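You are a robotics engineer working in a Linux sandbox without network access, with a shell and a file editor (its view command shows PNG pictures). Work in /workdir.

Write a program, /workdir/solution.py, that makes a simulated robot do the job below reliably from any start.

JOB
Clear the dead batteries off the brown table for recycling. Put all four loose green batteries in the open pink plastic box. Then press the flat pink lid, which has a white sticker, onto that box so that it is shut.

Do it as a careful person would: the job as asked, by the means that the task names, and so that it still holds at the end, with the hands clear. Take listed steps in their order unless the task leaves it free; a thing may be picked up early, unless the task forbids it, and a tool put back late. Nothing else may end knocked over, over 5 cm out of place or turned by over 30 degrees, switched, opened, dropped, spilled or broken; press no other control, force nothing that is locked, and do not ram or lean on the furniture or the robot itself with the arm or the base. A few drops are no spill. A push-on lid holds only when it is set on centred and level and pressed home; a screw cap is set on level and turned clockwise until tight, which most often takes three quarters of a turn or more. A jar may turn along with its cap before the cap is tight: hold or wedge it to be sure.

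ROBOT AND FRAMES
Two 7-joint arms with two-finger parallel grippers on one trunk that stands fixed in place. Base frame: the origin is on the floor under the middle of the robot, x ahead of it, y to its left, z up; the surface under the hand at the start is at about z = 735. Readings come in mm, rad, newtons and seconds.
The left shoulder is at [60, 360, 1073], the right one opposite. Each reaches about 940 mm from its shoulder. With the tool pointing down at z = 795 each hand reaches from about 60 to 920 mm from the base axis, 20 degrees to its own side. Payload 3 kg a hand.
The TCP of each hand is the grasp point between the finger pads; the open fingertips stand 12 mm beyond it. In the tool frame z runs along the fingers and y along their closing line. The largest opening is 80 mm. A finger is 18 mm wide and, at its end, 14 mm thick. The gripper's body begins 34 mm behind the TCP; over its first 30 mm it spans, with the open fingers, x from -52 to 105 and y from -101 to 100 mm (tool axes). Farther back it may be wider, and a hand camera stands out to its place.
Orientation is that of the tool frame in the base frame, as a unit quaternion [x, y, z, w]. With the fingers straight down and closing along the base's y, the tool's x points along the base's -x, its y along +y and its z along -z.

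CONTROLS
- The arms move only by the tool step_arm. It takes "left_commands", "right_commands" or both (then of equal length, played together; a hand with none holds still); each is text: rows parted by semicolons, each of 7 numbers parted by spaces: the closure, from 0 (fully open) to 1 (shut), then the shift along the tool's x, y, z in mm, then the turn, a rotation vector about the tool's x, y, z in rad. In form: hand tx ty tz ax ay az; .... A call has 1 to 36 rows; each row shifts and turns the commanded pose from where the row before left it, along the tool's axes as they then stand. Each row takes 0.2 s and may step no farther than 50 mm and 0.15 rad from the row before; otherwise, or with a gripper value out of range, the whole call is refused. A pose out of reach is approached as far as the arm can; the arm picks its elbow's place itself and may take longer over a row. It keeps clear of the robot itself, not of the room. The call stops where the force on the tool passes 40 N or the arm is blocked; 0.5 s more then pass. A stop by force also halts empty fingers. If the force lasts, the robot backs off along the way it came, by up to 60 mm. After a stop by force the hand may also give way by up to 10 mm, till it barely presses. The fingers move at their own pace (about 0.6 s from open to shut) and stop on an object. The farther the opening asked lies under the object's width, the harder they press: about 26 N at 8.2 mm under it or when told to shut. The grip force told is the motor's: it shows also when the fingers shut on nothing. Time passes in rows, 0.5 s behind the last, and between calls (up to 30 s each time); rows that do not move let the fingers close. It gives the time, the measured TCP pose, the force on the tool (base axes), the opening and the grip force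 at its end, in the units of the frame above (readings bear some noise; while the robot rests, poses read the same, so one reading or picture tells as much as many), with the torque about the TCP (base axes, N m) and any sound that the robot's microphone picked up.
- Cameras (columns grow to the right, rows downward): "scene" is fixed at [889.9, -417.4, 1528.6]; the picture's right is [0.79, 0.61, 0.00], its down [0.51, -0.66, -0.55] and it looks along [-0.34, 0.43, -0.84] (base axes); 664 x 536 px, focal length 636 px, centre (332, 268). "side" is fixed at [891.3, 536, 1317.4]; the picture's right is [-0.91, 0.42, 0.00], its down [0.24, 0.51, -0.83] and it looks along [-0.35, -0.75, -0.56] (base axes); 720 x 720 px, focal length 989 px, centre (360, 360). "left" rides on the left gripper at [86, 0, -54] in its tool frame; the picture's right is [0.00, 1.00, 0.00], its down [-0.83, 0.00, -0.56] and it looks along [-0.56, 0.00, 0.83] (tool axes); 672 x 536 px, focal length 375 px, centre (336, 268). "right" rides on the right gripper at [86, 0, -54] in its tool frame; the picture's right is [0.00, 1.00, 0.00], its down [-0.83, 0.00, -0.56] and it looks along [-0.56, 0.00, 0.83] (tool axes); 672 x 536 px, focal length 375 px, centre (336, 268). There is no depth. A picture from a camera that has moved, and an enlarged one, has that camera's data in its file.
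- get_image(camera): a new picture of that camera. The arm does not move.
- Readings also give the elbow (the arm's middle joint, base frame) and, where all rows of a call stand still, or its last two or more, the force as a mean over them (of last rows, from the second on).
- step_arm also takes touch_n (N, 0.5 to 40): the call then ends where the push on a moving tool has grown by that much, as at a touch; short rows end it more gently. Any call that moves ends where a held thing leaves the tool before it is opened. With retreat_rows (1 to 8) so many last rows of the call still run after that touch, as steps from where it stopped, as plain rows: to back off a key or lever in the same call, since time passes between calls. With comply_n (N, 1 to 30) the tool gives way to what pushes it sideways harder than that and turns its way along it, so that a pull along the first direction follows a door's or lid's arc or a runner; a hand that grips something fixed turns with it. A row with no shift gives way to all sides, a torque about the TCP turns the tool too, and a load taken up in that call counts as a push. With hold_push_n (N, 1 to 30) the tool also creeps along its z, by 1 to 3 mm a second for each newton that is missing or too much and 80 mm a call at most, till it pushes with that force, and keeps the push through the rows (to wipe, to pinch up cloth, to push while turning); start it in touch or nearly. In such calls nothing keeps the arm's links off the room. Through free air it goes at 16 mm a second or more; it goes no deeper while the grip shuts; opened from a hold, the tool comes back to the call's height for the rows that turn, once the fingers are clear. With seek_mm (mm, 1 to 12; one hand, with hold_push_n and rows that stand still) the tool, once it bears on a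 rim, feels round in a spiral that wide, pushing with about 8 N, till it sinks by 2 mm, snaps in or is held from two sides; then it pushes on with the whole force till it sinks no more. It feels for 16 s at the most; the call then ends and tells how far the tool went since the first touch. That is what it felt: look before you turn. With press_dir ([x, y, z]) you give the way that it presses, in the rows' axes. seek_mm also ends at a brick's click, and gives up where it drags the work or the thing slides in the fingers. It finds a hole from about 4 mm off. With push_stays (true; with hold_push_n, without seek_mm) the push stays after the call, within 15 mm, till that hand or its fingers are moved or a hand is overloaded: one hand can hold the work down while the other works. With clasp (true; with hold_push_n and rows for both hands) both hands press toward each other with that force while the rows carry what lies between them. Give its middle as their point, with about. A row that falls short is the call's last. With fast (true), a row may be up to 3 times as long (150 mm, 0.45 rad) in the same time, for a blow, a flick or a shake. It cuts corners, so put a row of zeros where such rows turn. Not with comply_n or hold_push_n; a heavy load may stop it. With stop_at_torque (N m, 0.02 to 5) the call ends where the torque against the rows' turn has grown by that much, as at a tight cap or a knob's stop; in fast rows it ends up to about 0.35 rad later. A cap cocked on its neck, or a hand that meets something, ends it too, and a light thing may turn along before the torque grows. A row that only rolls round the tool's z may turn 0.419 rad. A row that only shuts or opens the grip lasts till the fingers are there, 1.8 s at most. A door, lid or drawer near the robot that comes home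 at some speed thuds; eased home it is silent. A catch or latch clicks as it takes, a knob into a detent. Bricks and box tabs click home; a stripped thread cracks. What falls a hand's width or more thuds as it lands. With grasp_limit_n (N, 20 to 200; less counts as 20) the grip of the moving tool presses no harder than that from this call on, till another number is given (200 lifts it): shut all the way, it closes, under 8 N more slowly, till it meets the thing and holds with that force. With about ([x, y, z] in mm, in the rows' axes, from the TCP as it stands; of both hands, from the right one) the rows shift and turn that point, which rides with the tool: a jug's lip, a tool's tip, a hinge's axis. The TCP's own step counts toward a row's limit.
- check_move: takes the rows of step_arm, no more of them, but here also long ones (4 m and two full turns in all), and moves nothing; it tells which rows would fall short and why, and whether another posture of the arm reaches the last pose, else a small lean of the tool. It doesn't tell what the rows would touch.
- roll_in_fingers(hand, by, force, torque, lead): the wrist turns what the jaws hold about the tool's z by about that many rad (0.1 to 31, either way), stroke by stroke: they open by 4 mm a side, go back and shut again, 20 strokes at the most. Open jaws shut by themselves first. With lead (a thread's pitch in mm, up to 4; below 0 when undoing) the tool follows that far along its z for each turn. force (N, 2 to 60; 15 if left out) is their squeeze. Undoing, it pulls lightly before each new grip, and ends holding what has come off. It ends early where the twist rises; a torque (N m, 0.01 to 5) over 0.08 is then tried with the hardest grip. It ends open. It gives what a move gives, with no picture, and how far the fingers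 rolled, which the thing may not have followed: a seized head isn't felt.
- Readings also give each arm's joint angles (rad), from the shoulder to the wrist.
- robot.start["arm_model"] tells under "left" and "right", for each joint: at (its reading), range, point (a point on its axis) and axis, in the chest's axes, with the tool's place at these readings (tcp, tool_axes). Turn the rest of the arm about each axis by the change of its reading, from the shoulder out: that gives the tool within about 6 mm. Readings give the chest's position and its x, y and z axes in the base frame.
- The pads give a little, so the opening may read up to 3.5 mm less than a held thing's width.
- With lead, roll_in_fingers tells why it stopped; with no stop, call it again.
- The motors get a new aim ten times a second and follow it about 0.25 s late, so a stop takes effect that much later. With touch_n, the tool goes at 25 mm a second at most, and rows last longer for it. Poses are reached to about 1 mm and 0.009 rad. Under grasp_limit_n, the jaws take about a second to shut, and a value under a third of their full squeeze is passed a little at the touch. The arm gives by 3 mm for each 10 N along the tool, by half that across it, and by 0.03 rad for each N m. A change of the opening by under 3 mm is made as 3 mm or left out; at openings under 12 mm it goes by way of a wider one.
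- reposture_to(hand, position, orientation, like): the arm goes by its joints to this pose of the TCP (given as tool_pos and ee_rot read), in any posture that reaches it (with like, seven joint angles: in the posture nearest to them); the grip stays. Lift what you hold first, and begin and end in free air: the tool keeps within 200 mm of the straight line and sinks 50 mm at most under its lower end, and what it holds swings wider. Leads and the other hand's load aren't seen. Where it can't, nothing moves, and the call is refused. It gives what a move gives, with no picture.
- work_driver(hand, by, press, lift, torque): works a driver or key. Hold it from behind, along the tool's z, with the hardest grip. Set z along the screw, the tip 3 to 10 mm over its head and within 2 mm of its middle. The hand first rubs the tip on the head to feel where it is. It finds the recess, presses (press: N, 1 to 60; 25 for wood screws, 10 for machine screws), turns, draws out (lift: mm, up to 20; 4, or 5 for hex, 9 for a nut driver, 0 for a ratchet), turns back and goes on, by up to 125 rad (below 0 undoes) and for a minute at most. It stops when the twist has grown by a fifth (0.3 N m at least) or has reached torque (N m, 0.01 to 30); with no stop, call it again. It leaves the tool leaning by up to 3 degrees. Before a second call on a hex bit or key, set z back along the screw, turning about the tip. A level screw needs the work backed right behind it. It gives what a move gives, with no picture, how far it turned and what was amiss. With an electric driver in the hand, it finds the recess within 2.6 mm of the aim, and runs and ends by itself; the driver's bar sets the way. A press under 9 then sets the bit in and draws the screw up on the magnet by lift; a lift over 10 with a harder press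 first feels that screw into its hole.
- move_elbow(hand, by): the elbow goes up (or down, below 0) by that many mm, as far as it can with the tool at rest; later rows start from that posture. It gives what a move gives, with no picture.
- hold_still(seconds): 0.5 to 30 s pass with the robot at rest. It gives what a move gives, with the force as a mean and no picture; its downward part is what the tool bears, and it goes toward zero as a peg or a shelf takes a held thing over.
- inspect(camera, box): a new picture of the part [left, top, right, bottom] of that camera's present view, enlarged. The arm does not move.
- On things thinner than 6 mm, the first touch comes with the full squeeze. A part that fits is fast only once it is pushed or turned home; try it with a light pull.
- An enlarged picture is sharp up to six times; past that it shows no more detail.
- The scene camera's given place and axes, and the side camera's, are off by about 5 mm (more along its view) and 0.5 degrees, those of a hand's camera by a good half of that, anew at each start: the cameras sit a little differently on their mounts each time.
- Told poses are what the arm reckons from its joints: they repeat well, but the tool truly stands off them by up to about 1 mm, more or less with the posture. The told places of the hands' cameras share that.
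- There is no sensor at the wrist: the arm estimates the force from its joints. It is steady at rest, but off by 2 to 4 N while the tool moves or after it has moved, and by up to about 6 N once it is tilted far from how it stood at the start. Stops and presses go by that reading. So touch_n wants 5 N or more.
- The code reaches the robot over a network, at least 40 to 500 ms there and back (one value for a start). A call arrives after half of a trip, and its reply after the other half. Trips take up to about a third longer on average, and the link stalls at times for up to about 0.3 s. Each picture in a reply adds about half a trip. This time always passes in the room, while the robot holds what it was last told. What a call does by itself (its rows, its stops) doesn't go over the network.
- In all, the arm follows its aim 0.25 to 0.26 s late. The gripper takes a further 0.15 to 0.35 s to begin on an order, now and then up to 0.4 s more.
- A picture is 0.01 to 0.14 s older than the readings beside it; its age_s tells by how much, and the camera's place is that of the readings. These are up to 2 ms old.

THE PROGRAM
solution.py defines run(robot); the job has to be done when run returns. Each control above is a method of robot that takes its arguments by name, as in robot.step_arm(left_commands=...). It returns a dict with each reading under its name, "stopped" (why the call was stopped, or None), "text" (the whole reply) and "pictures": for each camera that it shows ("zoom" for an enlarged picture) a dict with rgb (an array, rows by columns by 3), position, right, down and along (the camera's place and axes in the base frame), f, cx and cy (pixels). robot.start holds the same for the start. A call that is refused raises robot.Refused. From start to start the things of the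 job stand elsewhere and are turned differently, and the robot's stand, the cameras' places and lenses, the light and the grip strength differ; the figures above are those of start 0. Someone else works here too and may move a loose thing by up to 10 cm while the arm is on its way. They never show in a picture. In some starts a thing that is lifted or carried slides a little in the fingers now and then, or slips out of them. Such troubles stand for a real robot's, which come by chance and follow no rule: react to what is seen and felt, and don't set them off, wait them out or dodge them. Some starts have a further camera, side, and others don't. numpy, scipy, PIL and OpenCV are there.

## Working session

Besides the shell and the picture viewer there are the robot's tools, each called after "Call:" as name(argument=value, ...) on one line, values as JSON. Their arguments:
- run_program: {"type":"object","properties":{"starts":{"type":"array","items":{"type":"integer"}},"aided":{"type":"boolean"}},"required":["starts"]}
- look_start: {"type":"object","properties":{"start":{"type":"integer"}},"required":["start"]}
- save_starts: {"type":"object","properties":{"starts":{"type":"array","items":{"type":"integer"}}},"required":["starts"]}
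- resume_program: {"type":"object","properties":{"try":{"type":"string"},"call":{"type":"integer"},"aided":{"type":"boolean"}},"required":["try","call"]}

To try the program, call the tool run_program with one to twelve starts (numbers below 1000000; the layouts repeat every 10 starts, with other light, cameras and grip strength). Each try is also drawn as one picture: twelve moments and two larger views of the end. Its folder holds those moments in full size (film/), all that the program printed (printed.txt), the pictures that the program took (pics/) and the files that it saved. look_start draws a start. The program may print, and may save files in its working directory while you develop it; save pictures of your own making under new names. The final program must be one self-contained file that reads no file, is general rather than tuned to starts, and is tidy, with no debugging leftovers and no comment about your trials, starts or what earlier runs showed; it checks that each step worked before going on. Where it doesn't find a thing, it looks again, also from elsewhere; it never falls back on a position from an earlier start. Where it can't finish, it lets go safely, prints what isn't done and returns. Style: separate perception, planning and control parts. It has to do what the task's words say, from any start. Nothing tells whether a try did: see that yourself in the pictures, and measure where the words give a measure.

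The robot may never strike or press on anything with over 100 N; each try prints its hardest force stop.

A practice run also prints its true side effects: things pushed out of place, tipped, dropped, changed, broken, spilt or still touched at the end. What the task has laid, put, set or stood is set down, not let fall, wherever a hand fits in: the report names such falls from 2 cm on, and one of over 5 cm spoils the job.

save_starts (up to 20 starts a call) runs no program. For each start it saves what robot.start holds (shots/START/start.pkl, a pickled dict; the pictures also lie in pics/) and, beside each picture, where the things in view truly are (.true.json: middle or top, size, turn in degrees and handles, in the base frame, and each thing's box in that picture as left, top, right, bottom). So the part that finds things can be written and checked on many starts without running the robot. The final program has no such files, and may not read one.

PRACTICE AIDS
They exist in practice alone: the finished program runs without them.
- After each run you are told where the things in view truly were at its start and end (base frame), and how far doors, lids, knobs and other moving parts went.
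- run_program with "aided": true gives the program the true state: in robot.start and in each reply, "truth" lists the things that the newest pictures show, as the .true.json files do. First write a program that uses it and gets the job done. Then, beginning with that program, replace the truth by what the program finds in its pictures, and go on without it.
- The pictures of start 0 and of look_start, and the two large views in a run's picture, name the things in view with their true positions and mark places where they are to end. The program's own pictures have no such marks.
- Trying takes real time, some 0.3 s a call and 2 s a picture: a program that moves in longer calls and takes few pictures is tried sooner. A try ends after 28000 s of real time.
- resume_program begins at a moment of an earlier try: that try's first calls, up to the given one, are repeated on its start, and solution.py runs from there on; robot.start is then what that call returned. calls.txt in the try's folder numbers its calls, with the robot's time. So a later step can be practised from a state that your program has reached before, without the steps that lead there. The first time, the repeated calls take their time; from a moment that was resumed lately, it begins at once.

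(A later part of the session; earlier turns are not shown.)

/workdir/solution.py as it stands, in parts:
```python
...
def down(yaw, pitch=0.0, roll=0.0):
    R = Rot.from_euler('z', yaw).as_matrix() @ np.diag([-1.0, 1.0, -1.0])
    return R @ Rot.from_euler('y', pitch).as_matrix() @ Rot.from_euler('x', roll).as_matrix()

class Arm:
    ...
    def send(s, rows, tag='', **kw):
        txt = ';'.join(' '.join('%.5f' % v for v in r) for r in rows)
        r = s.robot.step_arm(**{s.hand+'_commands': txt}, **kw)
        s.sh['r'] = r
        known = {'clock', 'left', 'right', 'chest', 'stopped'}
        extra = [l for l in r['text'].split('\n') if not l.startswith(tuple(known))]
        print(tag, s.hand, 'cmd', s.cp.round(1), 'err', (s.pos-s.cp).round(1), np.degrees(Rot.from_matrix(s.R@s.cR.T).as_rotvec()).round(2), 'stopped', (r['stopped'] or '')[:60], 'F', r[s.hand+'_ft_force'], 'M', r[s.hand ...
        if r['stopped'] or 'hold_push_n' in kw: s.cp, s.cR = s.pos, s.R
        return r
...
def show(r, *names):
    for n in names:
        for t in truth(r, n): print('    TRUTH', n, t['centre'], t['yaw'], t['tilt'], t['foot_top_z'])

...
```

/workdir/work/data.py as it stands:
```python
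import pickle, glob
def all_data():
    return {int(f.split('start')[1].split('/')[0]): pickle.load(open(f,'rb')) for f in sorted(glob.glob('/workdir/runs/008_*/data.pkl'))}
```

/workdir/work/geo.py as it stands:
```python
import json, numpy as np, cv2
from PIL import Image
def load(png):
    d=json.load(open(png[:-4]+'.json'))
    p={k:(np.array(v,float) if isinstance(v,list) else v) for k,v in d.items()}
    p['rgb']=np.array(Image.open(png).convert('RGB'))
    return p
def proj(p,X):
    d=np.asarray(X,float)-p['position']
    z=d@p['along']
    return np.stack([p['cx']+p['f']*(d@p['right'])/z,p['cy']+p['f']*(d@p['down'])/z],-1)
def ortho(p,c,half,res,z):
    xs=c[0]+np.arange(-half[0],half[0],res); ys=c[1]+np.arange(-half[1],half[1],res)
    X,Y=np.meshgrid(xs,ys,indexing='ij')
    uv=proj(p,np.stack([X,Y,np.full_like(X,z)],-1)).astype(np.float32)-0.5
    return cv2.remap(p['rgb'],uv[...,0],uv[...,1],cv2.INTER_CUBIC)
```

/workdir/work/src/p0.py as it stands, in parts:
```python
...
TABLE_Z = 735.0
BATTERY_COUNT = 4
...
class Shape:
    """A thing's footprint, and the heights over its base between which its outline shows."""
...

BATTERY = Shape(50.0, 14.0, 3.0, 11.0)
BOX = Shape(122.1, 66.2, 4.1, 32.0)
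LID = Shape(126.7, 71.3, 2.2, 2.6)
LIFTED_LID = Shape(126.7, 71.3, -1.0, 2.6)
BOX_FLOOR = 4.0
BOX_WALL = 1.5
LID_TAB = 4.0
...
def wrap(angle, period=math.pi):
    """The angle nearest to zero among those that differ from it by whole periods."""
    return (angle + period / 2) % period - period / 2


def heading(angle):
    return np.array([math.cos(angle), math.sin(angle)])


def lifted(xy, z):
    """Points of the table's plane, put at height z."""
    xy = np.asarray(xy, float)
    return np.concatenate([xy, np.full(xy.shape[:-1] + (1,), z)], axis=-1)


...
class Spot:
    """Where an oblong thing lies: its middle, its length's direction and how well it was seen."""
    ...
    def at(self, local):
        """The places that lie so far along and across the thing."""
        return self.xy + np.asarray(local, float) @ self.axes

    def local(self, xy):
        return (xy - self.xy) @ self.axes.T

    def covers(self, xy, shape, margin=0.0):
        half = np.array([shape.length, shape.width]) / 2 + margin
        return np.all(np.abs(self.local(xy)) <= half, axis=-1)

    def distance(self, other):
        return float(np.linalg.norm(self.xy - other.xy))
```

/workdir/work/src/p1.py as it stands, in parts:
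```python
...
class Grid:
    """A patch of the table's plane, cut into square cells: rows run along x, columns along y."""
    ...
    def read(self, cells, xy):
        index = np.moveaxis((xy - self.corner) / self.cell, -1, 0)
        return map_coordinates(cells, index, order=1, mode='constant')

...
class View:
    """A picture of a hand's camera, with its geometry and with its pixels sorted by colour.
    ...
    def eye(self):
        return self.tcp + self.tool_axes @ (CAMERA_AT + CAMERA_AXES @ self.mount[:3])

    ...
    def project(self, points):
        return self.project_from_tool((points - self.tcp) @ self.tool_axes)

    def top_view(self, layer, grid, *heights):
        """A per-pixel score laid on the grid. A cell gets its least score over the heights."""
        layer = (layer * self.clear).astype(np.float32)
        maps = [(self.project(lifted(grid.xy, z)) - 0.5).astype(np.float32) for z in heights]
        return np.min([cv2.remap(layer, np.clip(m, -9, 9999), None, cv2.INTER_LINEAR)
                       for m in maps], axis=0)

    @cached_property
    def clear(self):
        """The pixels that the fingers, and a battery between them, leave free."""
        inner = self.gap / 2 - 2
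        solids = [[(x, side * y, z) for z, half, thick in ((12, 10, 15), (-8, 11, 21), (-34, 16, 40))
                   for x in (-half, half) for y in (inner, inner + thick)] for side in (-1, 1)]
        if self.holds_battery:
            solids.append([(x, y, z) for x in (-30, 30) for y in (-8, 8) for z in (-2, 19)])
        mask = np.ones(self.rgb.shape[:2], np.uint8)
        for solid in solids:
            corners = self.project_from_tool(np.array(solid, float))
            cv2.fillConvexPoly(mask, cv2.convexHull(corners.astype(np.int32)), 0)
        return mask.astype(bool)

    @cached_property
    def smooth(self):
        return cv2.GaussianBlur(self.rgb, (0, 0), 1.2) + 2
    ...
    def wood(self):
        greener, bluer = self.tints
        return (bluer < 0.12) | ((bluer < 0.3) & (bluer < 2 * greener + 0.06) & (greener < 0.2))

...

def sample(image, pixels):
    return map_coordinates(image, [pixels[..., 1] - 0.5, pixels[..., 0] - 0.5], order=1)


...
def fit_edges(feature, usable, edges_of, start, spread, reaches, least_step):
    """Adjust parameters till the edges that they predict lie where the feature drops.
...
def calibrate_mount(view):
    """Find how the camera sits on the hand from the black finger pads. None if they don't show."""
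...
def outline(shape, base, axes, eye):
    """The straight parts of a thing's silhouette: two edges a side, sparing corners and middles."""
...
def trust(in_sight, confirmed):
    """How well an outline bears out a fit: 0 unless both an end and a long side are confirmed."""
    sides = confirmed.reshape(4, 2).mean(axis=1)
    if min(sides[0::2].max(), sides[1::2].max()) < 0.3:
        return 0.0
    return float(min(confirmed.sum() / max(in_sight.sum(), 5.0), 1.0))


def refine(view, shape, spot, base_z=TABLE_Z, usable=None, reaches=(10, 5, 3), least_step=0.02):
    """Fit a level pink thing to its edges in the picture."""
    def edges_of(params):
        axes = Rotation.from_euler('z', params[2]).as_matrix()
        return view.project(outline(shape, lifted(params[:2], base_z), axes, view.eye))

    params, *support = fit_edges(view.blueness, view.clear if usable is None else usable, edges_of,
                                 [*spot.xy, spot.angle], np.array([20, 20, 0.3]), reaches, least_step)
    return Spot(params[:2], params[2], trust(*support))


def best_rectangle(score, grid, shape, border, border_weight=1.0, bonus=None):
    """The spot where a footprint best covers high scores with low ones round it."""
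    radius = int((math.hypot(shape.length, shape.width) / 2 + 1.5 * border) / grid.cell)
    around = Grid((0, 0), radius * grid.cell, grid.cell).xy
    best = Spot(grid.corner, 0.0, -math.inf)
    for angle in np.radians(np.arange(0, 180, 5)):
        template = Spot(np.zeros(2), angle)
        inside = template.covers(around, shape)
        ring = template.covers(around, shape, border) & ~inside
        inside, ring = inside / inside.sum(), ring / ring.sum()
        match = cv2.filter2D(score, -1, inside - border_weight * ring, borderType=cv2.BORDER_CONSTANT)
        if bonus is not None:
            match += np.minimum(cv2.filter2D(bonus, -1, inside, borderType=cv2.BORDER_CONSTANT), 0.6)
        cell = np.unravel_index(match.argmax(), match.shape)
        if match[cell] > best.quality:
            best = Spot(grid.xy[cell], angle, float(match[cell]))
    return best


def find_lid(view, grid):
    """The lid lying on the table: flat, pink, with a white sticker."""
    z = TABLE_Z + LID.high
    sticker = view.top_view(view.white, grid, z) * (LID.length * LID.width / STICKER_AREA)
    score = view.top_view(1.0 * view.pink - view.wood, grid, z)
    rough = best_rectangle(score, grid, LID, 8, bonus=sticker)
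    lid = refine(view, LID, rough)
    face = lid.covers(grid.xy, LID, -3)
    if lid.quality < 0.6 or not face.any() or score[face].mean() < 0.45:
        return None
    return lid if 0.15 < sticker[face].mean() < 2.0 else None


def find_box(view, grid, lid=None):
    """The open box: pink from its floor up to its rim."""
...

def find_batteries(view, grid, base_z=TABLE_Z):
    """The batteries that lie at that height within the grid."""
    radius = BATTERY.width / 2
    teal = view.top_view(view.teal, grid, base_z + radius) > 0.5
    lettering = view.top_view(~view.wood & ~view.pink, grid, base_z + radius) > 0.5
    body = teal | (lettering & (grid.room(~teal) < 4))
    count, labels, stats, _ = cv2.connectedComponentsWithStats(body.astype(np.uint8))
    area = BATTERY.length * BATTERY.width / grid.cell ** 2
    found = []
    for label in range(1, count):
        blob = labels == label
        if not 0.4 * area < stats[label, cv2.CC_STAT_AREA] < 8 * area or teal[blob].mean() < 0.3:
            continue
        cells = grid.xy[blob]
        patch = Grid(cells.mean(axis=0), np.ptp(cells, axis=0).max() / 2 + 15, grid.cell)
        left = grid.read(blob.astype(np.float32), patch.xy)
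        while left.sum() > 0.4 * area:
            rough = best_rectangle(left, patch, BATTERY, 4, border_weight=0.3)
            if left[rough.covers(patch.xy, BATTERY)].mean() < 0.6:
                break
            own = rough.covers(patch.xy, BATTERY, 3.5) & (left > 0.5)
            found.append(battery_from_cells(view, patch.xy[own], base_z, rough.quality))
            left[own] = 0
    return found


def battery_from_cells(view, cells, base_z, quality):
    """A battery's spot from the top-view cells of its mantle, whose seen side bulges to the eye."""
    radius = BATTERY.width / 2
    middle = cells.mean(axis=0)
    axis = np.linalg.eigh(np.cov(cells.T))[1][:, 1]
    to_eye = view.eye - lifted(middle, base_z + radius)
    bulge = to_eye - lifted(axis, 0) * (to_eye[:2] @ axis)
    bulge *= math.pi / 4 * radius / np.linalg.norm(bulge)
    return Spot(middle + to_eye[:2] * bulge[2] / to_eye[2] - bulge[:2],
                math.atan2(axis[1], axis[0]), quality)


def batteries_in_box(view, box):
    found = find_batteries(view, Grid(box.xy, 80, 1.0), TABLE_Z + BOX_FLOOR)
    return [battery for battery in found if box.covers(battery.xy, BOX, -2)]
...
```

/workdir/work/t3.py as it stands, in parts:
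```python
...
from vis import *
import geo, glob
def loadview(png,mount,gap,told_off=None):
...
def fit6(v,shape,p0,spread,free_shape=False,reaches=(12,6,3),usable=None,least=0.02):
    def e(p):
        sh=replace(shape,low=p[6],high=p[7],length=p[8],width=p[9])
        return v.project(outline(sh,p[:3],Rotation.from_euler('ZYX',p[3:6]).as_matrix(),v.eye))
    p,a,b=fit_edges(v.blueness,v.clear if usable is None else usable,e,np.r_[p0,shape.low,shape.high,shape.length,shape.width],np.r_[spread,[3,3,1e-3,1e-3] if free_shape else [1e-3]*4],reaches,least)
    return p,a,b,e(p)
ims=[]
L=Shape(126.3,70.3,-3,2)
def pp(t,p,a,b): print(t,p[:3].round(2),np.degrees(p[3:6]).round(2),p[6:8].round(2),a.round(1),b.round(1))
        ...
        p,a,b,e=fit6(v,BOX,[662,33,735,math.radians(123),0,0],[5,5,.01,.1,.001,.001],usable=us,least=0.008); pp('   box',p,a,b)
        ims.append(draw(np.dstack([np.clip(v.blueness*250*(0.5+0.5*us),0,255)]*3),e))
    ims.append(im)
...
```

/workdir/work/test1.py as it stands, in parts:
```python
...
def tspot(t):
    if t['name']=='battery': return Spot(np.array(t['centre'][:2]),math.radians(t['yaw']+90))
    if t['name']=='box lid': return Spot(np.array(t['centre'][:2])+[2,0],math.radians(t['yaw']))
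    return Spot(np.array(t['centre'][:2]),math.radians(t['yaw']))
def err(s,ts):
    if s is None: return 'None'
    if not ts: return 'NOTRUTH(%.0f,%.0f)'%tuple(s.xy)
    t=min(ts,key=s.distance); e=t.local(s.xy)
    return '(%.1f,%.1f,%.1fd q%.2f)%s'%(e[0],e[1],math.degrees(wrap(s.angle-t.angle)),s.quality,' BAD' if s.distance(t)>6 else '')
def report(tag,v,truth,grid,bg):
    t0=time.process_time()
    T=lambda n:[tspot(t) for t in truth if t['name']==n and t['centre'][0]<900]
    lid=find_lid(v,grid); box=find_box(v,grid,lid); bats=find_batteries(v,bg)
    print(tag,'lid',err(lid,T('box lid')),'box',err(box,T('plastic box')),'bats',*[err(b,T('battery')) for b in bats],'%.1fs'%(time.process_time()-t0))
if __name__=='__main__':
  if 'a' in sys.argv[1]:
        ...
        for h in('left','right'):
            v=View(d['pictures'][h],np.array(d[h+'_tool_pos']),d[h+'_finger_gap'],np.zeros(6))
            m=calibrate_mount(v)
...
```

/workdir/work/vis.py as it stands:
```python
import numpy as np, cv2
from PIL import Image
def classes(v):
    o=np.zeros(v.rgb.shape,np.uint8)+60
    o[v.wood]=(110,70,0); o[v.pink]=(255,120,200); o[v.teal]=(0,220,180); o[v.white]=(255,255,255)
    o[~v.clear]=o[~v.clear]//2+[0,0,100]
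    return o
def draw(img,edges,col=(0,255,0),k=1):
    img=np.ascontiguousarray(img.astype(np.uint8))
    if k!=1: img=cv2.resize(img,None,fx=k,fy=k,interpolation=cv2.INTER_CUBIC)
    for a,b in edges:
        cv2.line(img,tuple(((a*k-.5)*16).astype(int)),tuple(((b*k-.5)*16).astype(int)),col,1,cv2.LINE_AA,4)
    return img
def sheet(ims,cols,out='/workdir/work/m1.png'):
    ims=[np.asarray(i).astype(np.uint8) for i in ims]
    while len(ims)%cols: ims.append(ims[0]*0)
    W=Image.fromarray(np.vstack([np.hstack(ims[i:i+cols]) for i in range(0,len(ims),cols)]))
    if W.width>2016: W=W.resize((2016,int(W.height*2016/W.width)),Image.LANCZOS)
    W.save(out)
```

View /workdir/work/m1.png

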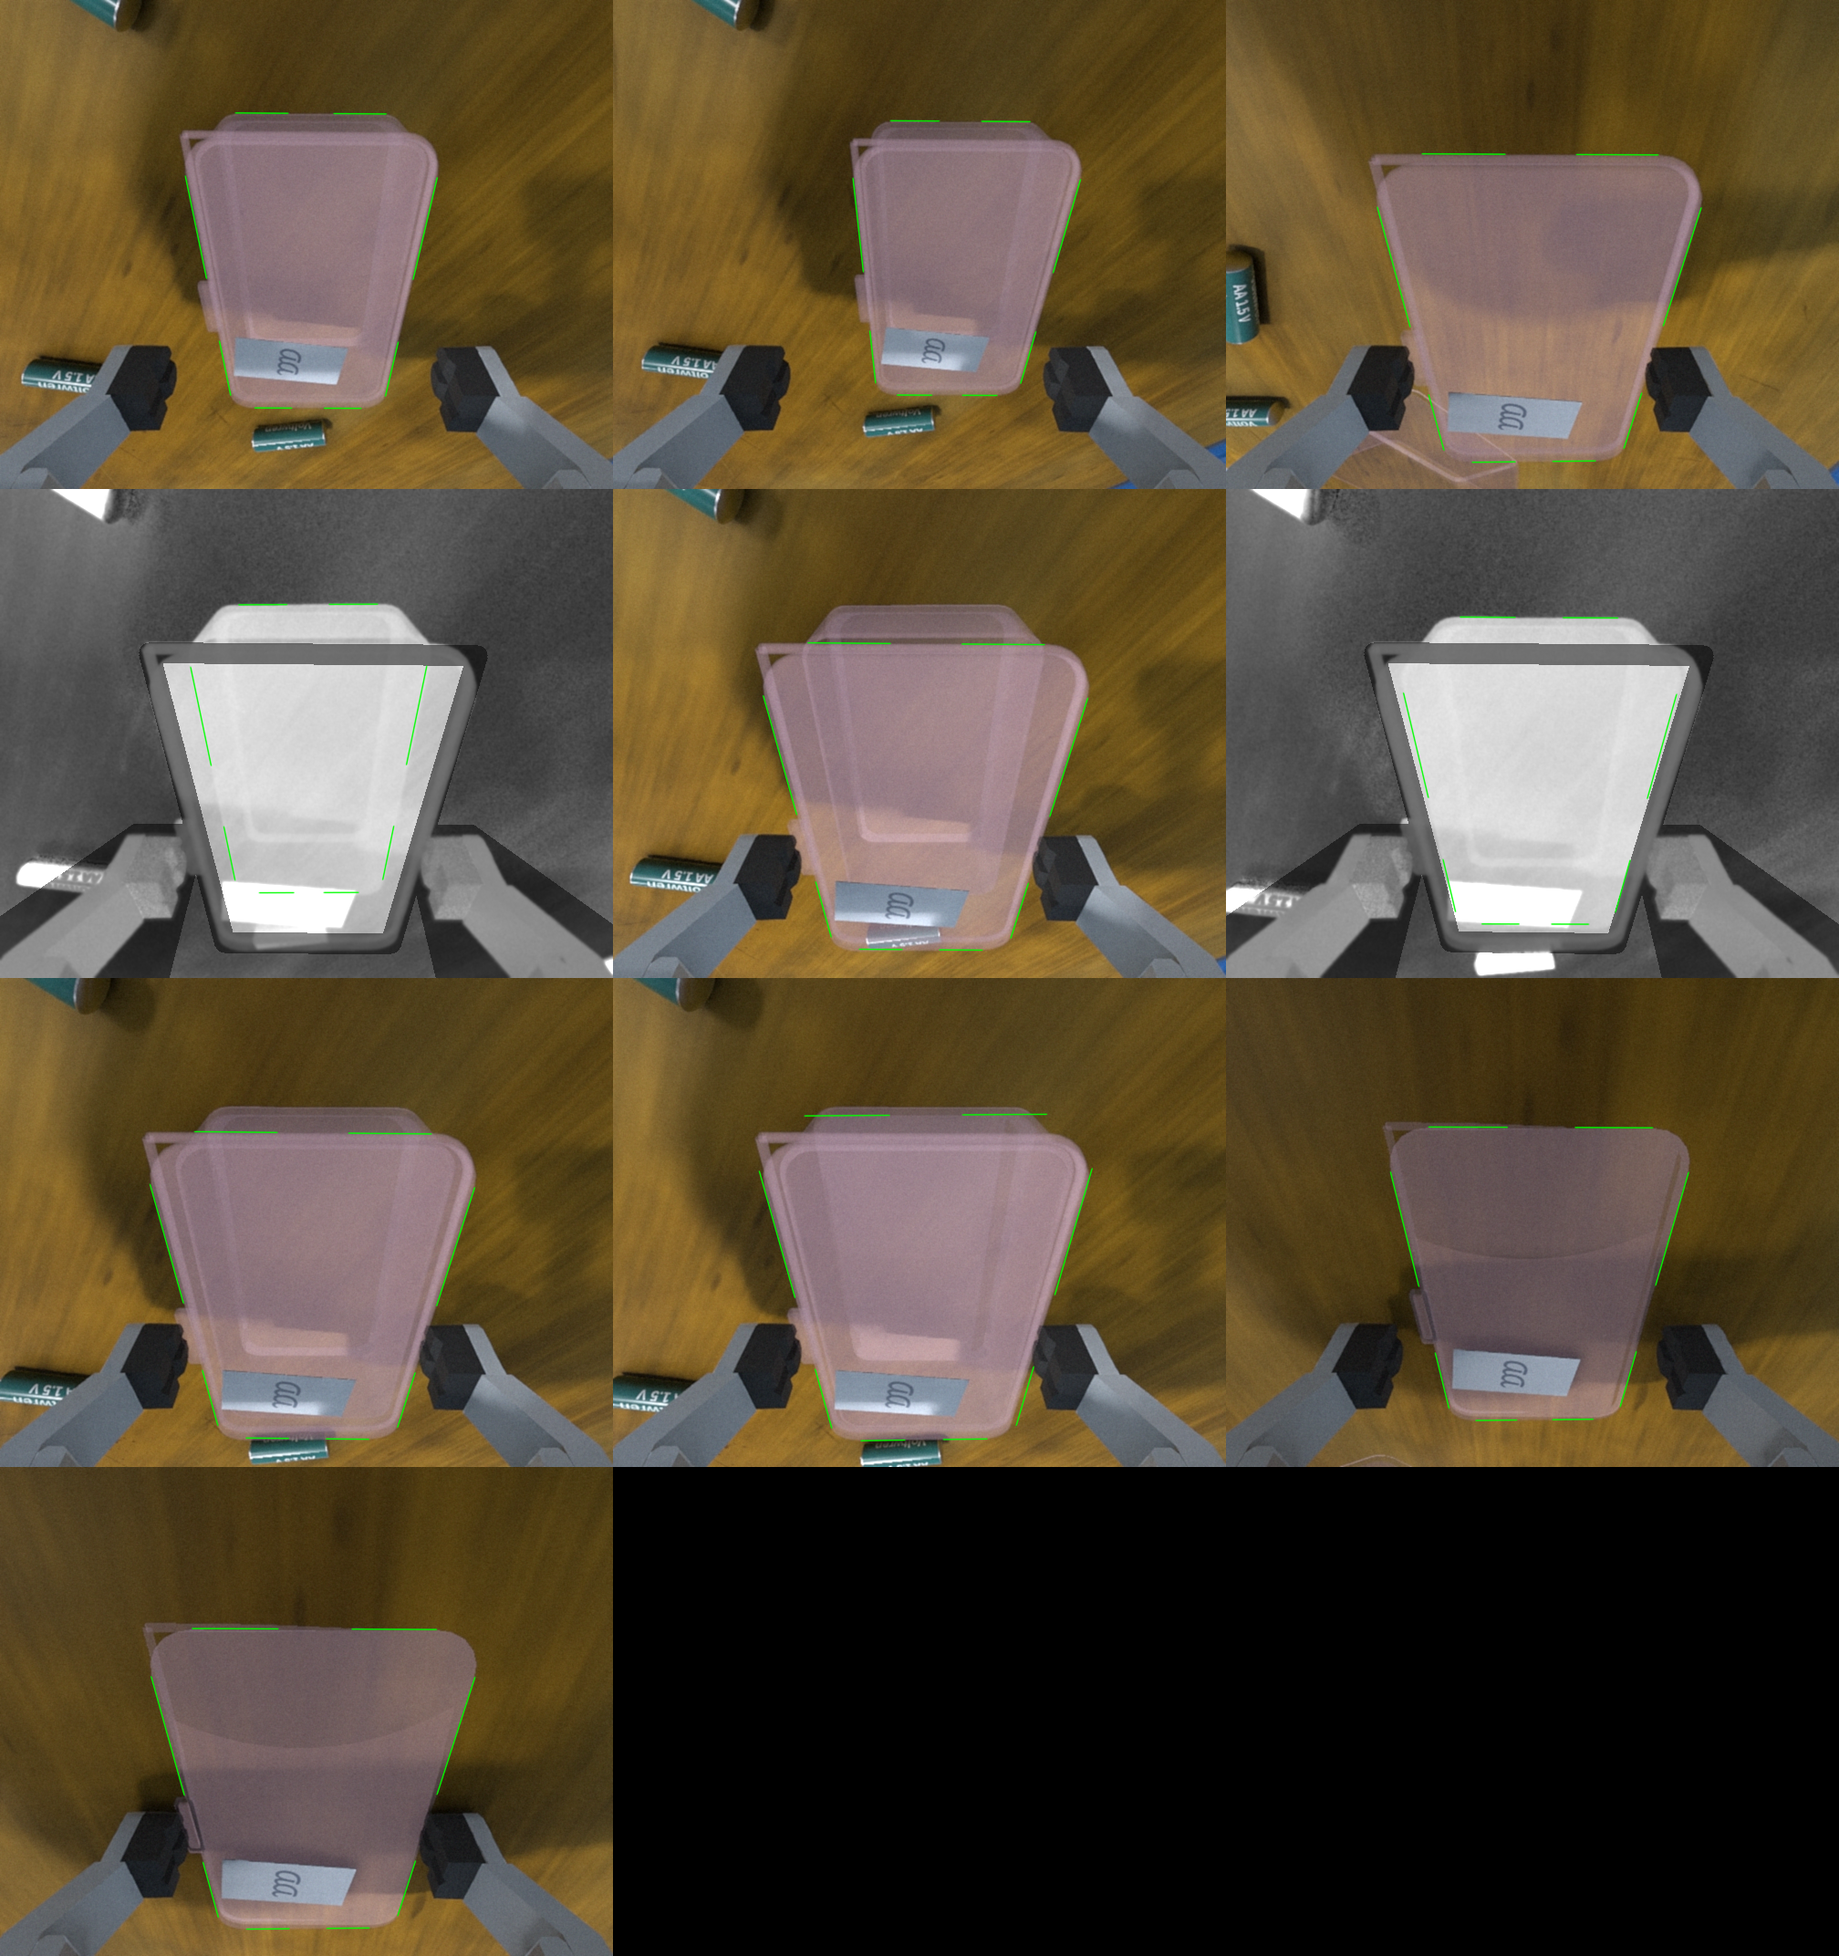

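```bash
cd /workdir/work && cat > t4.py <<'E'
from test1 import *
DD=all_data()
def fit6(v,F,shape,p0,spread,free=(0,0,0,0),reaches=(10,5,3),usable=None,least=0.02):
    def e(p):
        sh=replace(shape,low=p[6],high=p[7],length=p[8],width=p[9])
        return v.project(outline(sh,p[:3],Rotation.from_euler('ZYX',p[3:6]).as_matrix(),v.eye))
    p,a,b=fit_edges(F,v.clear if usable is None else usable,e,np.r_[p0,shape.low,shape.high,shape.length,shape.width],np.r_[spread,np.array(free)*3+1e-3],reaches,least)
    return p,a,b,e(p)
def feats(v):
    s=cv2.GaussianBlur(v.rgb,(0,0),0.7)
    return dict(ratio=v.blueness,B=s[...,2]/np.median(s[...,2][v.pink&v.clear])*0.7)
if __name__=='__main__':
  out={}
  for s,D in DD.items():
    M={}
    for d in D:
        v=View(d['pic'],d['pos'],d['gap'],M.get(d['hand'],np.zeros(6)))
        if d['hand'] not in M: v.mount=M[d['hand']]=calibrate_mount(v)
        if d['tag'] not in('box','lid'): continue
        t=[tspot(t) for t in d['truth'] if t['name']=={'box':'plastic box','lid':'box lid'}[d['tag']] and t['centre'][0]<900][0]
        for k,F in feats(v).items():
            if d['tag']=='box': p,a,b,e=fit6(v,F,BOX,[*t.xy,735,t.angle,0,0],[20,20,.001,.3,1e-5,1e-5],free=(1,1,0,0))
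            else: p,a,b,e=fit6(v,F,Shape(126.3,70.3,0,4),[*t.xy,735,t.angle,0,0],[20,20,1,.3,.02,.02],free=(1,0,0,0))
            er=(p[:2]-t.xy)@v.tool_axes[:2,:2]
            out.setdefault((d['tag'],k),[]).append([*er,p[2]-735,np.degrees(p[3]-t.angle),*np.degrees(p[4:6]),p[6],p[7],trust(a,b)])
  np.set_printoptions(suppress=True,linewidth=200)
  for k,o in out.items(): print(k,len(o),'\n mean',np.mean(o,0).round(2),'\n std ',np.std(o,0).round(2),'min trust',np.sort(np.array(o)[:,-1])[:5].round(2))
E
python t4.py
sed -i 's/p,a,b=fit_edges(v.blueness/p,a,b=fit_edges(feats(v)["B"]/; s/^import geo, glob/import geo, glob; from t4 import feats; np.set_printoptions(suppress=True,linewidth=200)/; s/np.clip(v.blueness\*250/np.clip(feats(v)["B"]*250/' t3.py; sed -i 's/L=Shape(126.3,70.3,-3,2)/L=Shape(126.3,70.3,-1,4)/' t3.py; python t3.py
```

```text
('box', 'ratio') 44 
 mean [ 0.01 -0.29 -0.    0.16 -0.    0.    3.92 32.03  0.97] 
 std  [0.73 0.45 0.   0.27 0.   0.   1.2  0.55 0.15] min trust [0.   0.83 0.88 0.9  0.93]
('box', 'B') 44 
 mean [-0.21 -0.31 -0.    0.16 -0.   -0.    3.63 31.72  0.97] 
 std  [0.7  0.46 0.   0.27 0.   0.   1.23 0.45 0.15] min trust [0.   0.96 0.97 0.98 0.99]
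('lid', 'ratio') 36 
 mean [-0.2  -0.19 -1.15  0.01  0.04 -0.68  0.07  4.    0.96] 
 std  [0.92 0.53 0.55 0.17 0.23 0.33 1.35 0.   0.06] min trust [0.86 0.86 0.86 0.86 0.88]
('lid', 'B') 36 
 mean [-0.42 -0.19 -1.56  0.02  0.04 -0.61  0.37  4.    0.96] 
 std  [0.88 0.5  0.52 0.16 0.26 0.35 1.18 0.   0.06] min trust [0.85 0.86 0.87 0.88 0.89]
[ 0.85966674 -0.75045017 -1.71769095 -0.00023295 -0.00151073 -0.00403479] [727.87791128 199.5844818  757.3168274 ]
004_start5/pics/035[659.3  32.3 806.6] [663.36  29.49 767.  ] [122.67  -0.01   0.01] [-6.04  4.37] [1. 1. 1. 1. 1. 1. 1. 1.] [1. 1. 1. 1. 1. 1. 1. 1.]
004_start5/pics/049[660.9  33.8 815.9] [678.77  34.4  767.  ] [122.71  -0.01   0.01] [-4.23  4.4 ] [1. 1. 1. 1. 1. 1. 1. 1.] [1. 1. 1. 1. 1. 1. 1. 1.]
004_start5/pics/020[727.8 200.2 805.2] [729.79 199.34 790.46] [89.69  0.36  1.07] [-1.  4.] [1.  1.  1.  1.  1.  1.  0.7 1. ] [1.  1.  1.  0.2 0.8 1.  0.8 1. ]
004_start5/pics/022[659.4  32.1 801.7] [661.6   32.39 786.95] [122.03   0.13   0.38] [-1.  4.] [1.  1.  1.  1.  1.  1.  0.8 1. ] [1.  0.9 1.  1.  0.8 1.  0.8 1. ]
   box [662.02  31.41 735.  ] [122.84   0.01  -0.  ] [ 4.1 32. ] [1. 1. 1. 1. 1. 1. 1. 1.] [1.  1.  1.  0.7 0.4 0.  0.9 0. ]
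004_start5/pics/026[659.   31.9 786.6] [661.23  32.24 771.93] [122.58   0.2    0.66] [-1.  4.] [1.  1.  1.  1.  1.  1.  0.7 1. ] [1.  1.  1.  1.  1.  1.  0.3 1. ]
   box [662.2   31.96 735.  ] [122.56  -0.85  -0.01] [ 4.1 32. ] [1. 1. 0. 0. 0. 0. 0. 0.] [1.  1.  0.5 0.  0.8 0.4 0.  0. ]
004_start5/pics/029[659.4  31.4 782.9] [661.67  31.7  768.15] [122.59   0.2    0.81] [-1.  4.] [1.  1.  1.  1.  1.  1.  0.8 1. ] [1.  1.  1.  1.  1.  1.  0.7 1. ]
004_start5/pics/008[727.9 199.6 757.3] [730.18 197.69 734.74] [89.73 -0.13  1.24] [-0.  4.] [1. 1. 1. 1. 1. 1. 1. 1.] [1.  0.6 1.  1.  0.8 1.  1.  1. ]
004_start5/pics/018[728.5 199.5 749.9] [730.56 197.46 735.15] [89.74 -0.12  1.14] [-0.  4.] [1.  1.  1.  1.  1.  1.  0.8 1. ] [0.8 0.6 1.  1.  1.  0.9 0.9 1. ]
```

View /workdir/work/m1.png

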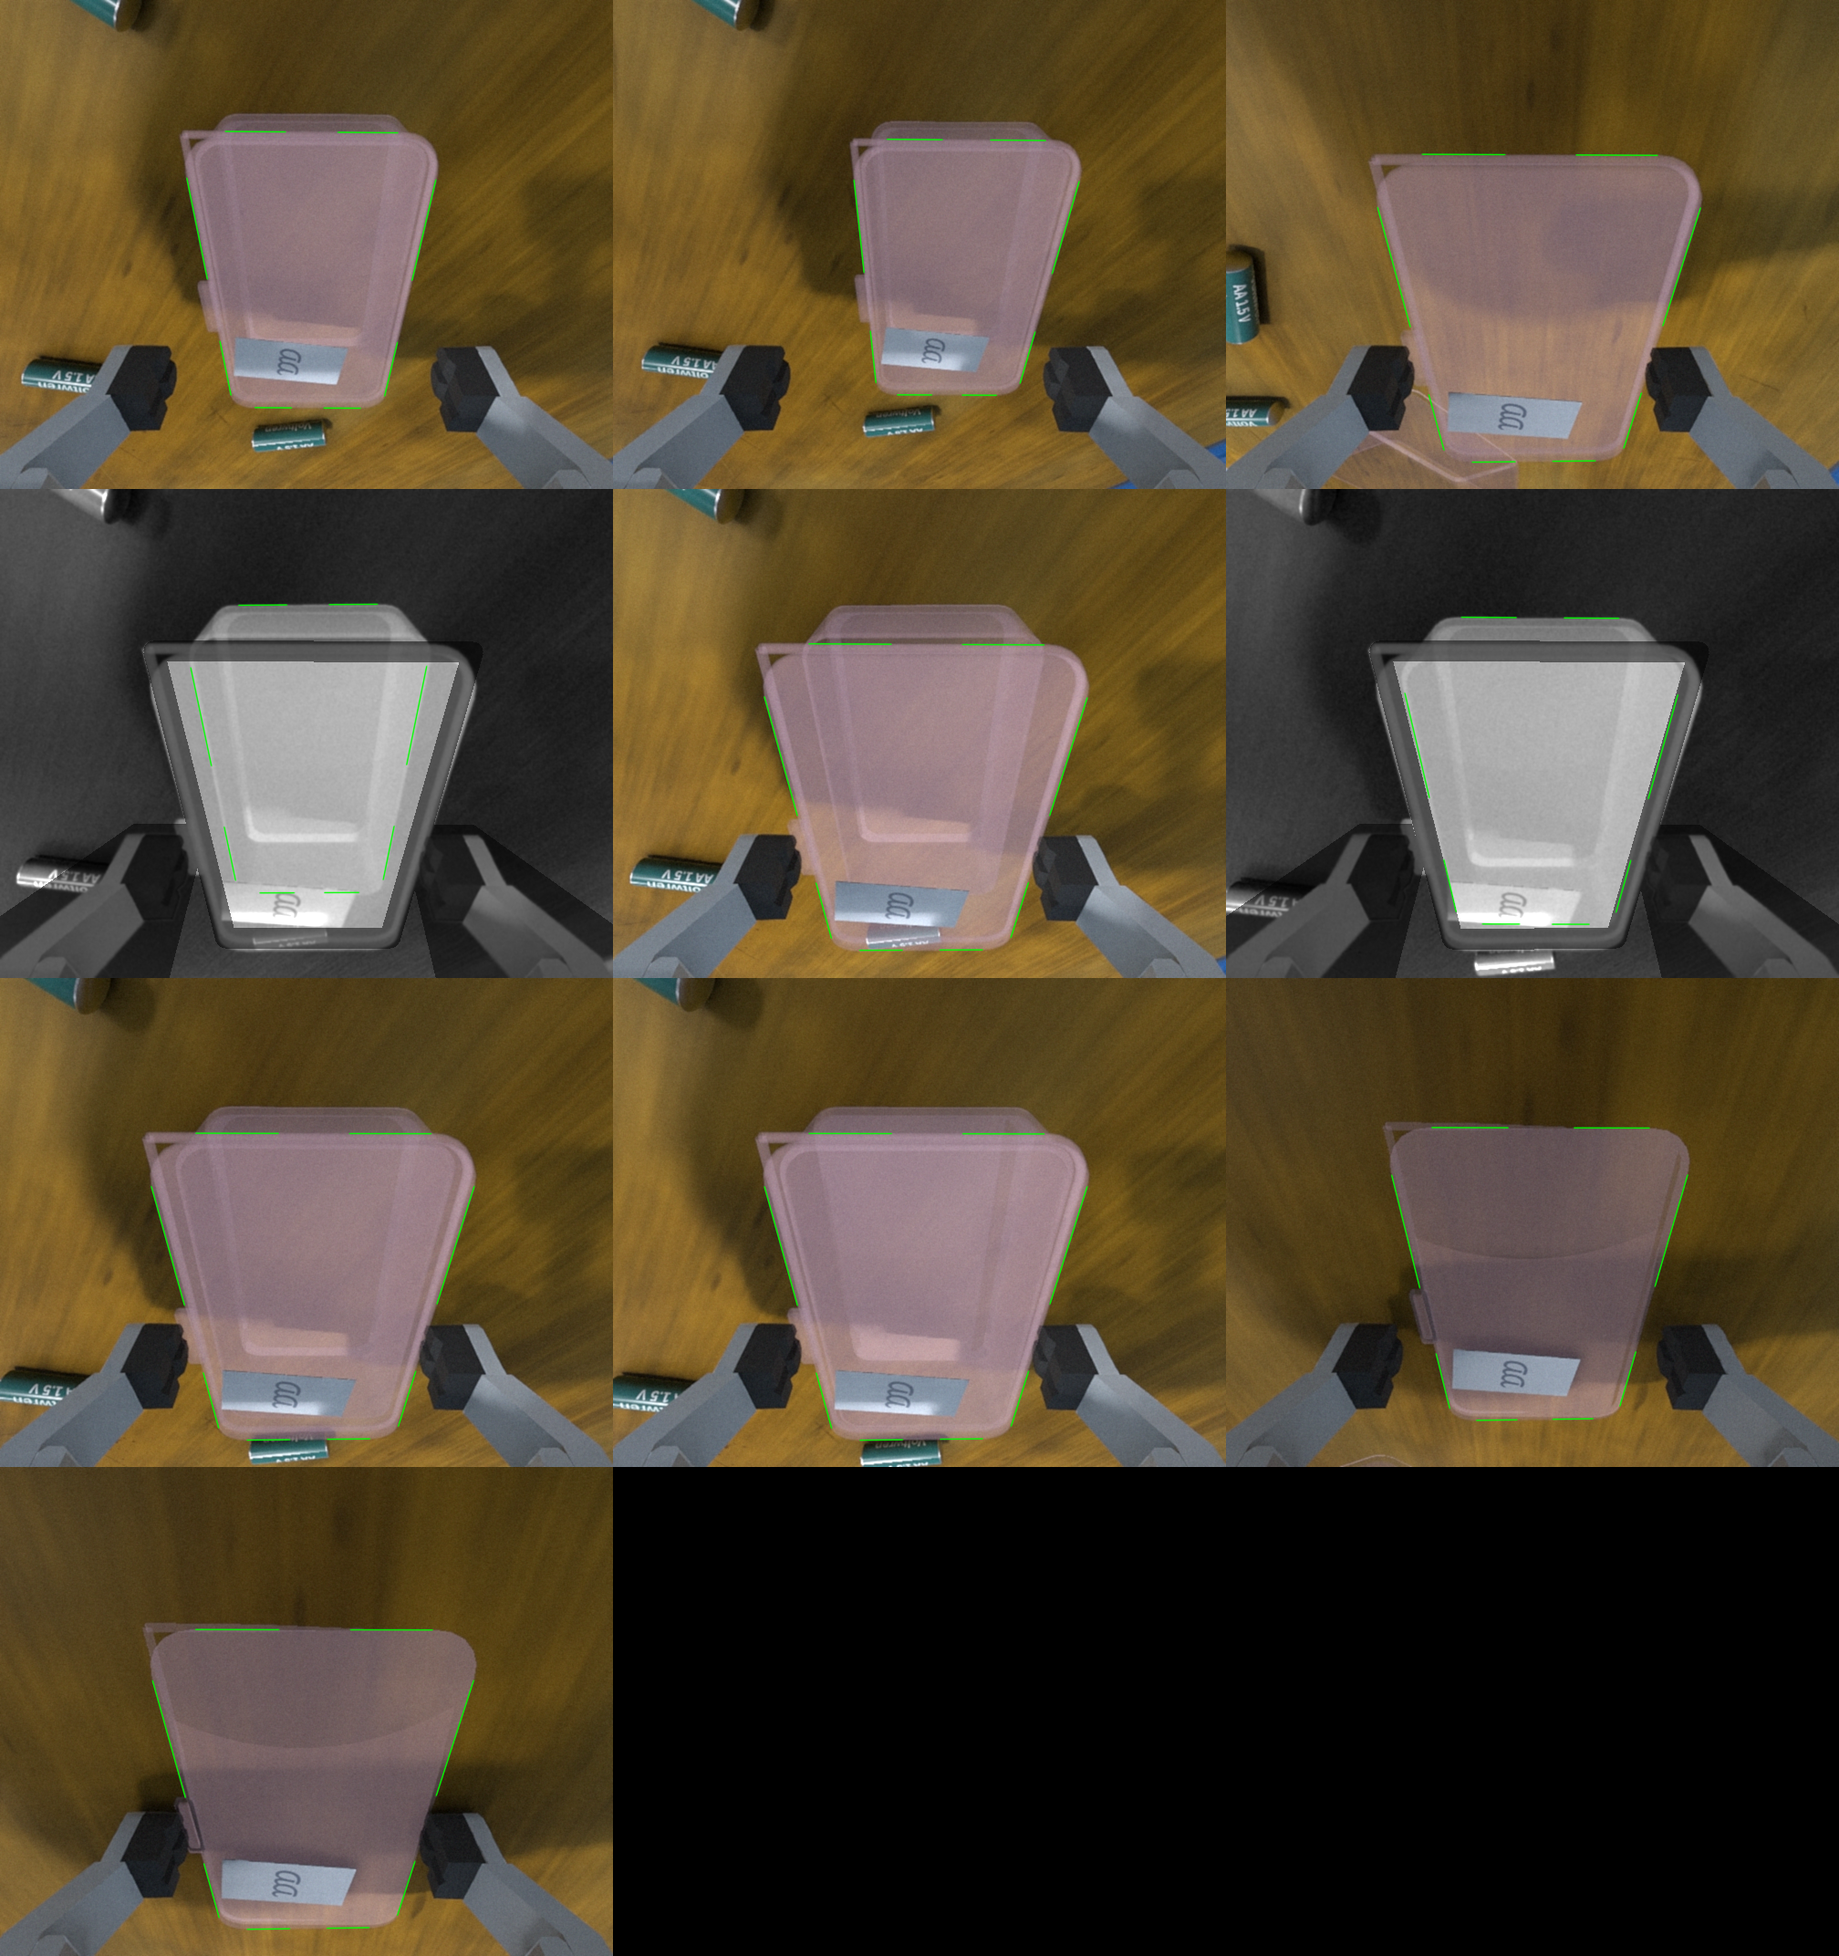

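```bash
cd /workdir/work/src && python - <<'E'
import re
s=open('p0.py').read()
s=s.replace("""BATTERY = Shape(50.0, 14.0, 3.0, 11.0)
BOX = Shape(122.1, 66.2, 4.1, 32.0)
LID = Shape(126.7, 71.3, 2.2, 2.6)
LIFTED_LID = Shape(126.7, 71.3, -1.0, 2.6)
""","""BATTERY = Shape(50.0, 14.0, 0.0, 14.0)
BOX = Shape(122.1, 66.2, 3.7, 31.8)
LID = Shape(126.3, 70.3, 2.0, 3.0)
LID_WITH_SKIRT = Shape(126.3, 70.3, -3.0, 4.0)
RIM_Z = TABLE_Z + 32.0
""")
open('p0.py','w').write(s)

s=open('p1.py').read()
a=s.index("    @cached_property\n    def blueness"); b=s.index("def sample(")
s=s[:a]+'''    @cached_property
    def plastic(self):
        """The blue channel, scaled to about 1 on pink plastic. It is near 0.2 on wood."""
        blue = cv2.GaussianBlur(self.rgb[..., 2], (0, 0), 0.7)
        pink = blue[self.pink & self.clear]
        return blue / (np.median(pink) if pink.size > 500 else 100.0)


'''+s[b:]
a=s.index("def refine("); b=s.index("def best_rectangle")
s=s[:a]+'''def fit_shape(view, shape, base, axes, play=(0.0, 0.0), usable=None, reaches=(10, 5, 3),
              least_step=0.025):
    """Fit a pink thing to its edges; play is how far its height and its tilt may be off.

    Returns the middle of its base, its axes and the trust in them.
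    """
    def placed(params):
        return base + params[:3], Rotation.from_rotvec(params[3:]).as_matrix() @ axes

    height, tilt = play[0] + 1e-3, play[1] + 1e-5
    params, *support = fit_edges(
        view.plastic, view.clear if usable is None else usable,
        lambda params: view.project(outline(shape, *placed(params), view.eye)),
        np.zeros(6), np.array([20, 20, height, tilt, tilt, 0.3]), reaches, least_step)
    return *placed(params), trust(*support)


def level_axes(angle):
    return Rotation.from_euler('z', angle).as_matrix()


def refine(view, shape, spot, base_z=TABLE_Z, **options):
    """fit_shape for a thing that lies about level."""
    base, axes, quality = fit_shape(view, shape, lifted(spot.xy, base_z), level_axes(spot.angle),
                                    **options)
    return Spot(base[:2], math.atan2(axes[1, 0], axes[0, 0]), quality)


'''+s[b:]
s=s.replace("lid = refine(view, LID, rough)","lid = refine(view, LID, rough, play=(1.0, 0.02))")
a=s.index("def find_batteries(")
s=s[:a]+'''def find_batteries(view, grid, base_z=TABLE_Z):
    """The batteries that lie at that height within the grid."""
    axis_z = base_z + BATTERY.width / 2
    teal = view.top_view(view.teal, grid, axis_z) > 0.5
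    lettering = view.top_view(~view.wood & ~view.pink, grid, axis_z) > 0.5
    body = teal | (lettering & (grid.room(~teal) < 3))
    count, labels, stats, _ = cv2.connectedComponentsWithStats(body.astype(np.uint8))
    area = BATTERY.length * BATTERY.width / grid.cell ** 2
    found = []
    for label in np.flatnonzero(stats[:, cv2.CC_STAT_AREA] > 0.4 * area):
        blob = labels == label
        if label == 0 or blob.sum() > 8 * area or teal[blob].mean() < 0.3:
            continue
        cells = grid.xy[blob]
        patch = Grid(cells.mean(axis=0), np.ptp(cells, axis=0).max() / 2 + 15, grid.cell)
        left = grid.read(blob.astype(np.float32), patch.xy)
        while left.sum() > 0.4 * area:
            rough = best_rectangle(left, patch, BATTERY, 4, border_weight=0.3)
            sight = sight_across(view, rough, axis_z)
            seen = replace(BATTERY, width=BATTERY.width / sight[2])
            rough = best_rectangle(left, patch, seen, 4, border_weight=0.3)
            if left[rough.covers(patch.xy, seen)].mean() < 0.5:
                break
            own = rough.covers(patch.xy, seen, 2.0) & (left > 0.5)
            found.append(battery_from_cells(view, patch.xy[own], axis_z, rough.quality))
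            left[own] = 0
    return found


def sight_across(view, battery, axis_z):
    """The unit vector, square to a battery's axis, that points most nearly at the camera."""
    axis = lifted(battery.axes[0], 0)
    to_eye = view.eye - lifted(battery.xy, axis_z)
    across = to_eye - axis * (to_eye @ axis)
    return across / np.linalg.norm(across)


def battery_from_cells(view, cells, axis_z, quality):
    """A battery's spot from the top-view cells of its mantle, whose seen side bulges to the eye."""
    axis = np.linalg.eigh(np.cov(cells.T))[1][:, 1]
    seen = Spot(cells.mean(axis=0), math.atan2(axis[1], axis[0]), quality)
    bulge = math.pi / 8 * BATTERY.width * sight_across(view, seen, axis_z)
    to_eye = view.eye - lifted(seen.xy, axis_z)
    return replace(seen, xy=seen.xy + to_eye[:2] * bulge[2] / to_eye[2] - bulge[:2])


def loose_batteries(view, grid, box):
    """The batteries outside the box that the picture shows whole."""
    def whole(battery):
        ends = battery.at([(along, 0) for along in np.linspace(-0.55, 0.55, 7) * BATTERY.length])
        pixels = view.project(lifted(ends, TABLE_Z + BATTERY.width / 2))
        return sample(view.clear.astype(np.float32), pixels).min() > 0.5

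    return [battery for battery in find_batteries(view, grid)
            if whole(battery) and not (box and box.covers(battery.xy, BOX))]


def batteries_in_box(view, box):
    found = find_batteries(view, Grid(box.xy, 85, 1.0), TABLE_Z + BOX_FLOOR)
    return [battery for battery in found if box.covers(battery.xy, BOX, -2)]


def tab_side(view, lid):
    """+1 or -1: across which long side the lid's tab stands out."""
    strip = np.array([(along, LID.width / 2 + out) for along in range(-8, 9) for out in (1.5, 2.5)])
    plastic = [sample(view.plastic, view.project(lifted(lid.at(strip * [1, side]), TABLE_Z + 2))).mean()
               for side in (1, -1)]
    return 1 if plastic[0] > plastic[1] else -1


@dataclass(frozen=True, eq=False)
class Hold:
    """How the lid sits in a hand: the middle of its base and its axes, in the tool's frame."""
    base: np.ndarray
    axes: np.ndarray

    def in_room(self, view):
        return view.tcp + view.tool_axes @ self.base, view.tool_axes @ self.axes


def find_hold(view, guess):
    """Measure the held lid. None if its outline isn't near the guess."""
    for reaches in ((12, 6, 3), (40, 20, 10, 5, 3)):
        base, axes, quality = fit_shape(view, LID_WITH_SKIRT, *guess.in_room(view), play=(3.0, 0.1),
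                                        reaches=reaches)
        if quality > 0.7:
            return Hold((base - view.tcp) @ view.tool_axes, view.tool_axes.T @ axes)
    return None


def box_under_lid(view, box, hold):
    """Measure the box beside and through the held lid."""
    base, axes = hold.in_room(view)
    corners = np.array([(1, 1, 0), (-1, 1, 0), (-1, -1, 0), (1, -1, 0)]) * [LID.length / 2 - 1,
                                                                            LID.width / 2 - 1, 0]
    usable = view.clear.astype(np.uint8)
    cv2.polylines(usable, [view.project(base + corners @ axes.T).astype(np.int32)], True, 0, 22)
    return refine(view, BOX, box, usable=usable, least_step=0.012)


class Clutter:
    """How far each place near a thing is from other things, low ones and tall ones."""

    def __init__(self, view, spot, shape):
        self.grid = Grid(spot.xy, 110, 1.0)
        thing = cv2.morphologyEx((~view.wood).astype(np.uint8), cv2.MORPH_OPEN, np.ones((5, 5)))
        own = spot.covers(self.grid.xy, shape, 5)
        low = view.top_view(thing & (~view.pink | (shape is not LID)), self.grid, TABLE_Z + 1, TABLE_Z + 4)
        tall = view.top_view(thing, self.grid, TABLE_Z + BOX.low, TABLE_Z + 18, TABLE_Z + BOX.high - 2)
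        self.from_low = self.grid.room((low < 0.5) | own)
        self.from_tall = self.grid.room((tall < 0.5) | own)


'''
open('p1.py','w').write(s)
E
cat > p2.py <<'E'
# ======================================================================================
# Planning
# ======================================================================================

SIDES = {'left': 1, 'right': -1}
SHOULDERS = {hand: np.array([60.0, 360.0 * side, 1073.0]) for hand, side in SIDES.items()}
WRIST_BACK, WRIST_ASIDE, ARM_REACH = 207.0, 88.0, 712.0
MOST_LEAN = math.radians(9)
MOST_LID_TILT = math.radians(3.5)

FULL_OPENING = 80.0
FINGER_WIDTH = 18.0
FINGERTIP = 12.4
RELEASE_OPENING = 18.5
GRIP_Z = TABLE_Z + FINGERTIP
LID_ON_BOX_Z = RIM_Z + FINGERTIP + 1.5
CARRY_Z = GRIP_Z + 45.0
LOOK_Z = GRIP_Z + 55.0


def finger_thickness(height):
    """A finger's thickness so far above its tip."""
    return 14.0 + 0.3 * height


@dataclass(frozen=True, eq=False)
class Pose:
    """A pose of the tool. At yaw 0 the fingers close along y; lean is where they tilt from plumb."""
    xy: np.ndarray
    z: float
    yaw: float = 0.0
    lean: np.ndarray = (0.0, 0.0)

    @classmethod
    def of(cls, position, axes):
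        aside = axes[:2, 2]
        lean = aside * math.atan2(np.linalg.norm(aside), -axes[2, 2]) / (np.linalg.norm(aside) + 1e-12)
        plumb = Rotation.from_rotvec([-lean[1], lean[0], 0]).as_matrix() @ axes
        return cls(position[:2], position[2], math.atan2(-plumb[1, 0], -plumb[0, 0]), lean)

    @property
    def position(self):
        return lifted(self.xy, self.z)

    @property
    def axes(self):
        tilt = Rotation.from_rotvec([self.lean[1], -self.lean[0], 0]).as_matrix()
        return tilt @ level_axes(self.yaw) @ np.diag([-1.0, 1.0, -1.0])

    def raised(self, z):
        return replace(self, z=z)

    def toward(self, other, share):
        def mix(a, b):
            return np.add(a, share * np.subtract(b, a))
        return Pose(mix(self.xy, other.xy), mix(self.z, other.z), mix(self.yaw, other.yaw),
                    mix(self.lean, other.lean))

    def tip_depth(self, opening):
        """How far the lowest corner of a fingertip lies under the TCP."""
        return FINGERTIP + np.abs(self.axes[2, :2]) @ [FINGER_WIDTH / 2, opening / 2 + 10]


def azimuth(hand, xy):
    out = xy - SHOULDERS[hand][:2]
    return math.atan2(out[1], out[0])


def facing(hand, xy, angle, present=None):
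    """The yaw along that direction which suits the wrist, keeping near the present one if it can."""
    ahead = azimuth(hand, xy)
    if present is not None:
        yaw = present + wrap(angle - present)
        if abs(yaw - ahead) < math.radians(100):
            return yaw
    return ahead + wrap(angle - ahead)


def within_reach(hand, pose):
    fingers = pose.axes[:, 2]
    wrist = pose.position - WRIST_BACK * fingers - SHOULDERS[hand]
    along = wrist @ fingers
    return math.hypot(np.linalg.norm(wrist - along * fingers) - WRIST_ASIDE, along) <= ARM_REACH


def lean_needed(hand, pose):
    """By how much more the tool has to lean outward for the arm to reach the pose."""
    outward = heading(azimuth(hand, pose.xy))
    for extra in np.radians(np.arange(0, 20, 0.25)):
        if within_reach(hand, replace(pose, lean=pose.lean + extra * outward)):
            return extra
    return math.inf


def leaned(hand, pose, extra):
    return replace(pose, lean=pose.lean + extra * heading(azimuth(hand, pose.xy)))


def lean_at_table(hand, xy):
    return lean_needed(hand, Pose(xy, GRIP_Z - 3))


INNER_HALF = BOX.length / 2 - BOX_WALL
SLOT_LIMIT = INNER_HALF - RELEASE_OPENING / 2 - finger_thickness(BOX.high - BOX_FLOOR) - 2.0


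def lean_in_box(hand, box):
    return max(lean_at_table(hand, box.at((along, 0))) for along in (-SLOT_LIMIT, SLOT_LIMIT))


def choose_battery(loose, box, active):
    """The battery to take next, the hand that takes it, and whether that hand reaches the box."""
    options = []
    for battery in loose:
        for hand in SIDES:
            at_battery, at_box = lean_at_table(hand, battery.xy), lean_in_box(hand, box)
            if at_battery > MOST_LEAN:
                continue
            direct = at_box <= MOST_LEAN
            cost = math.degrees(at_battery + (at_box if direct else MOST_LEAN))
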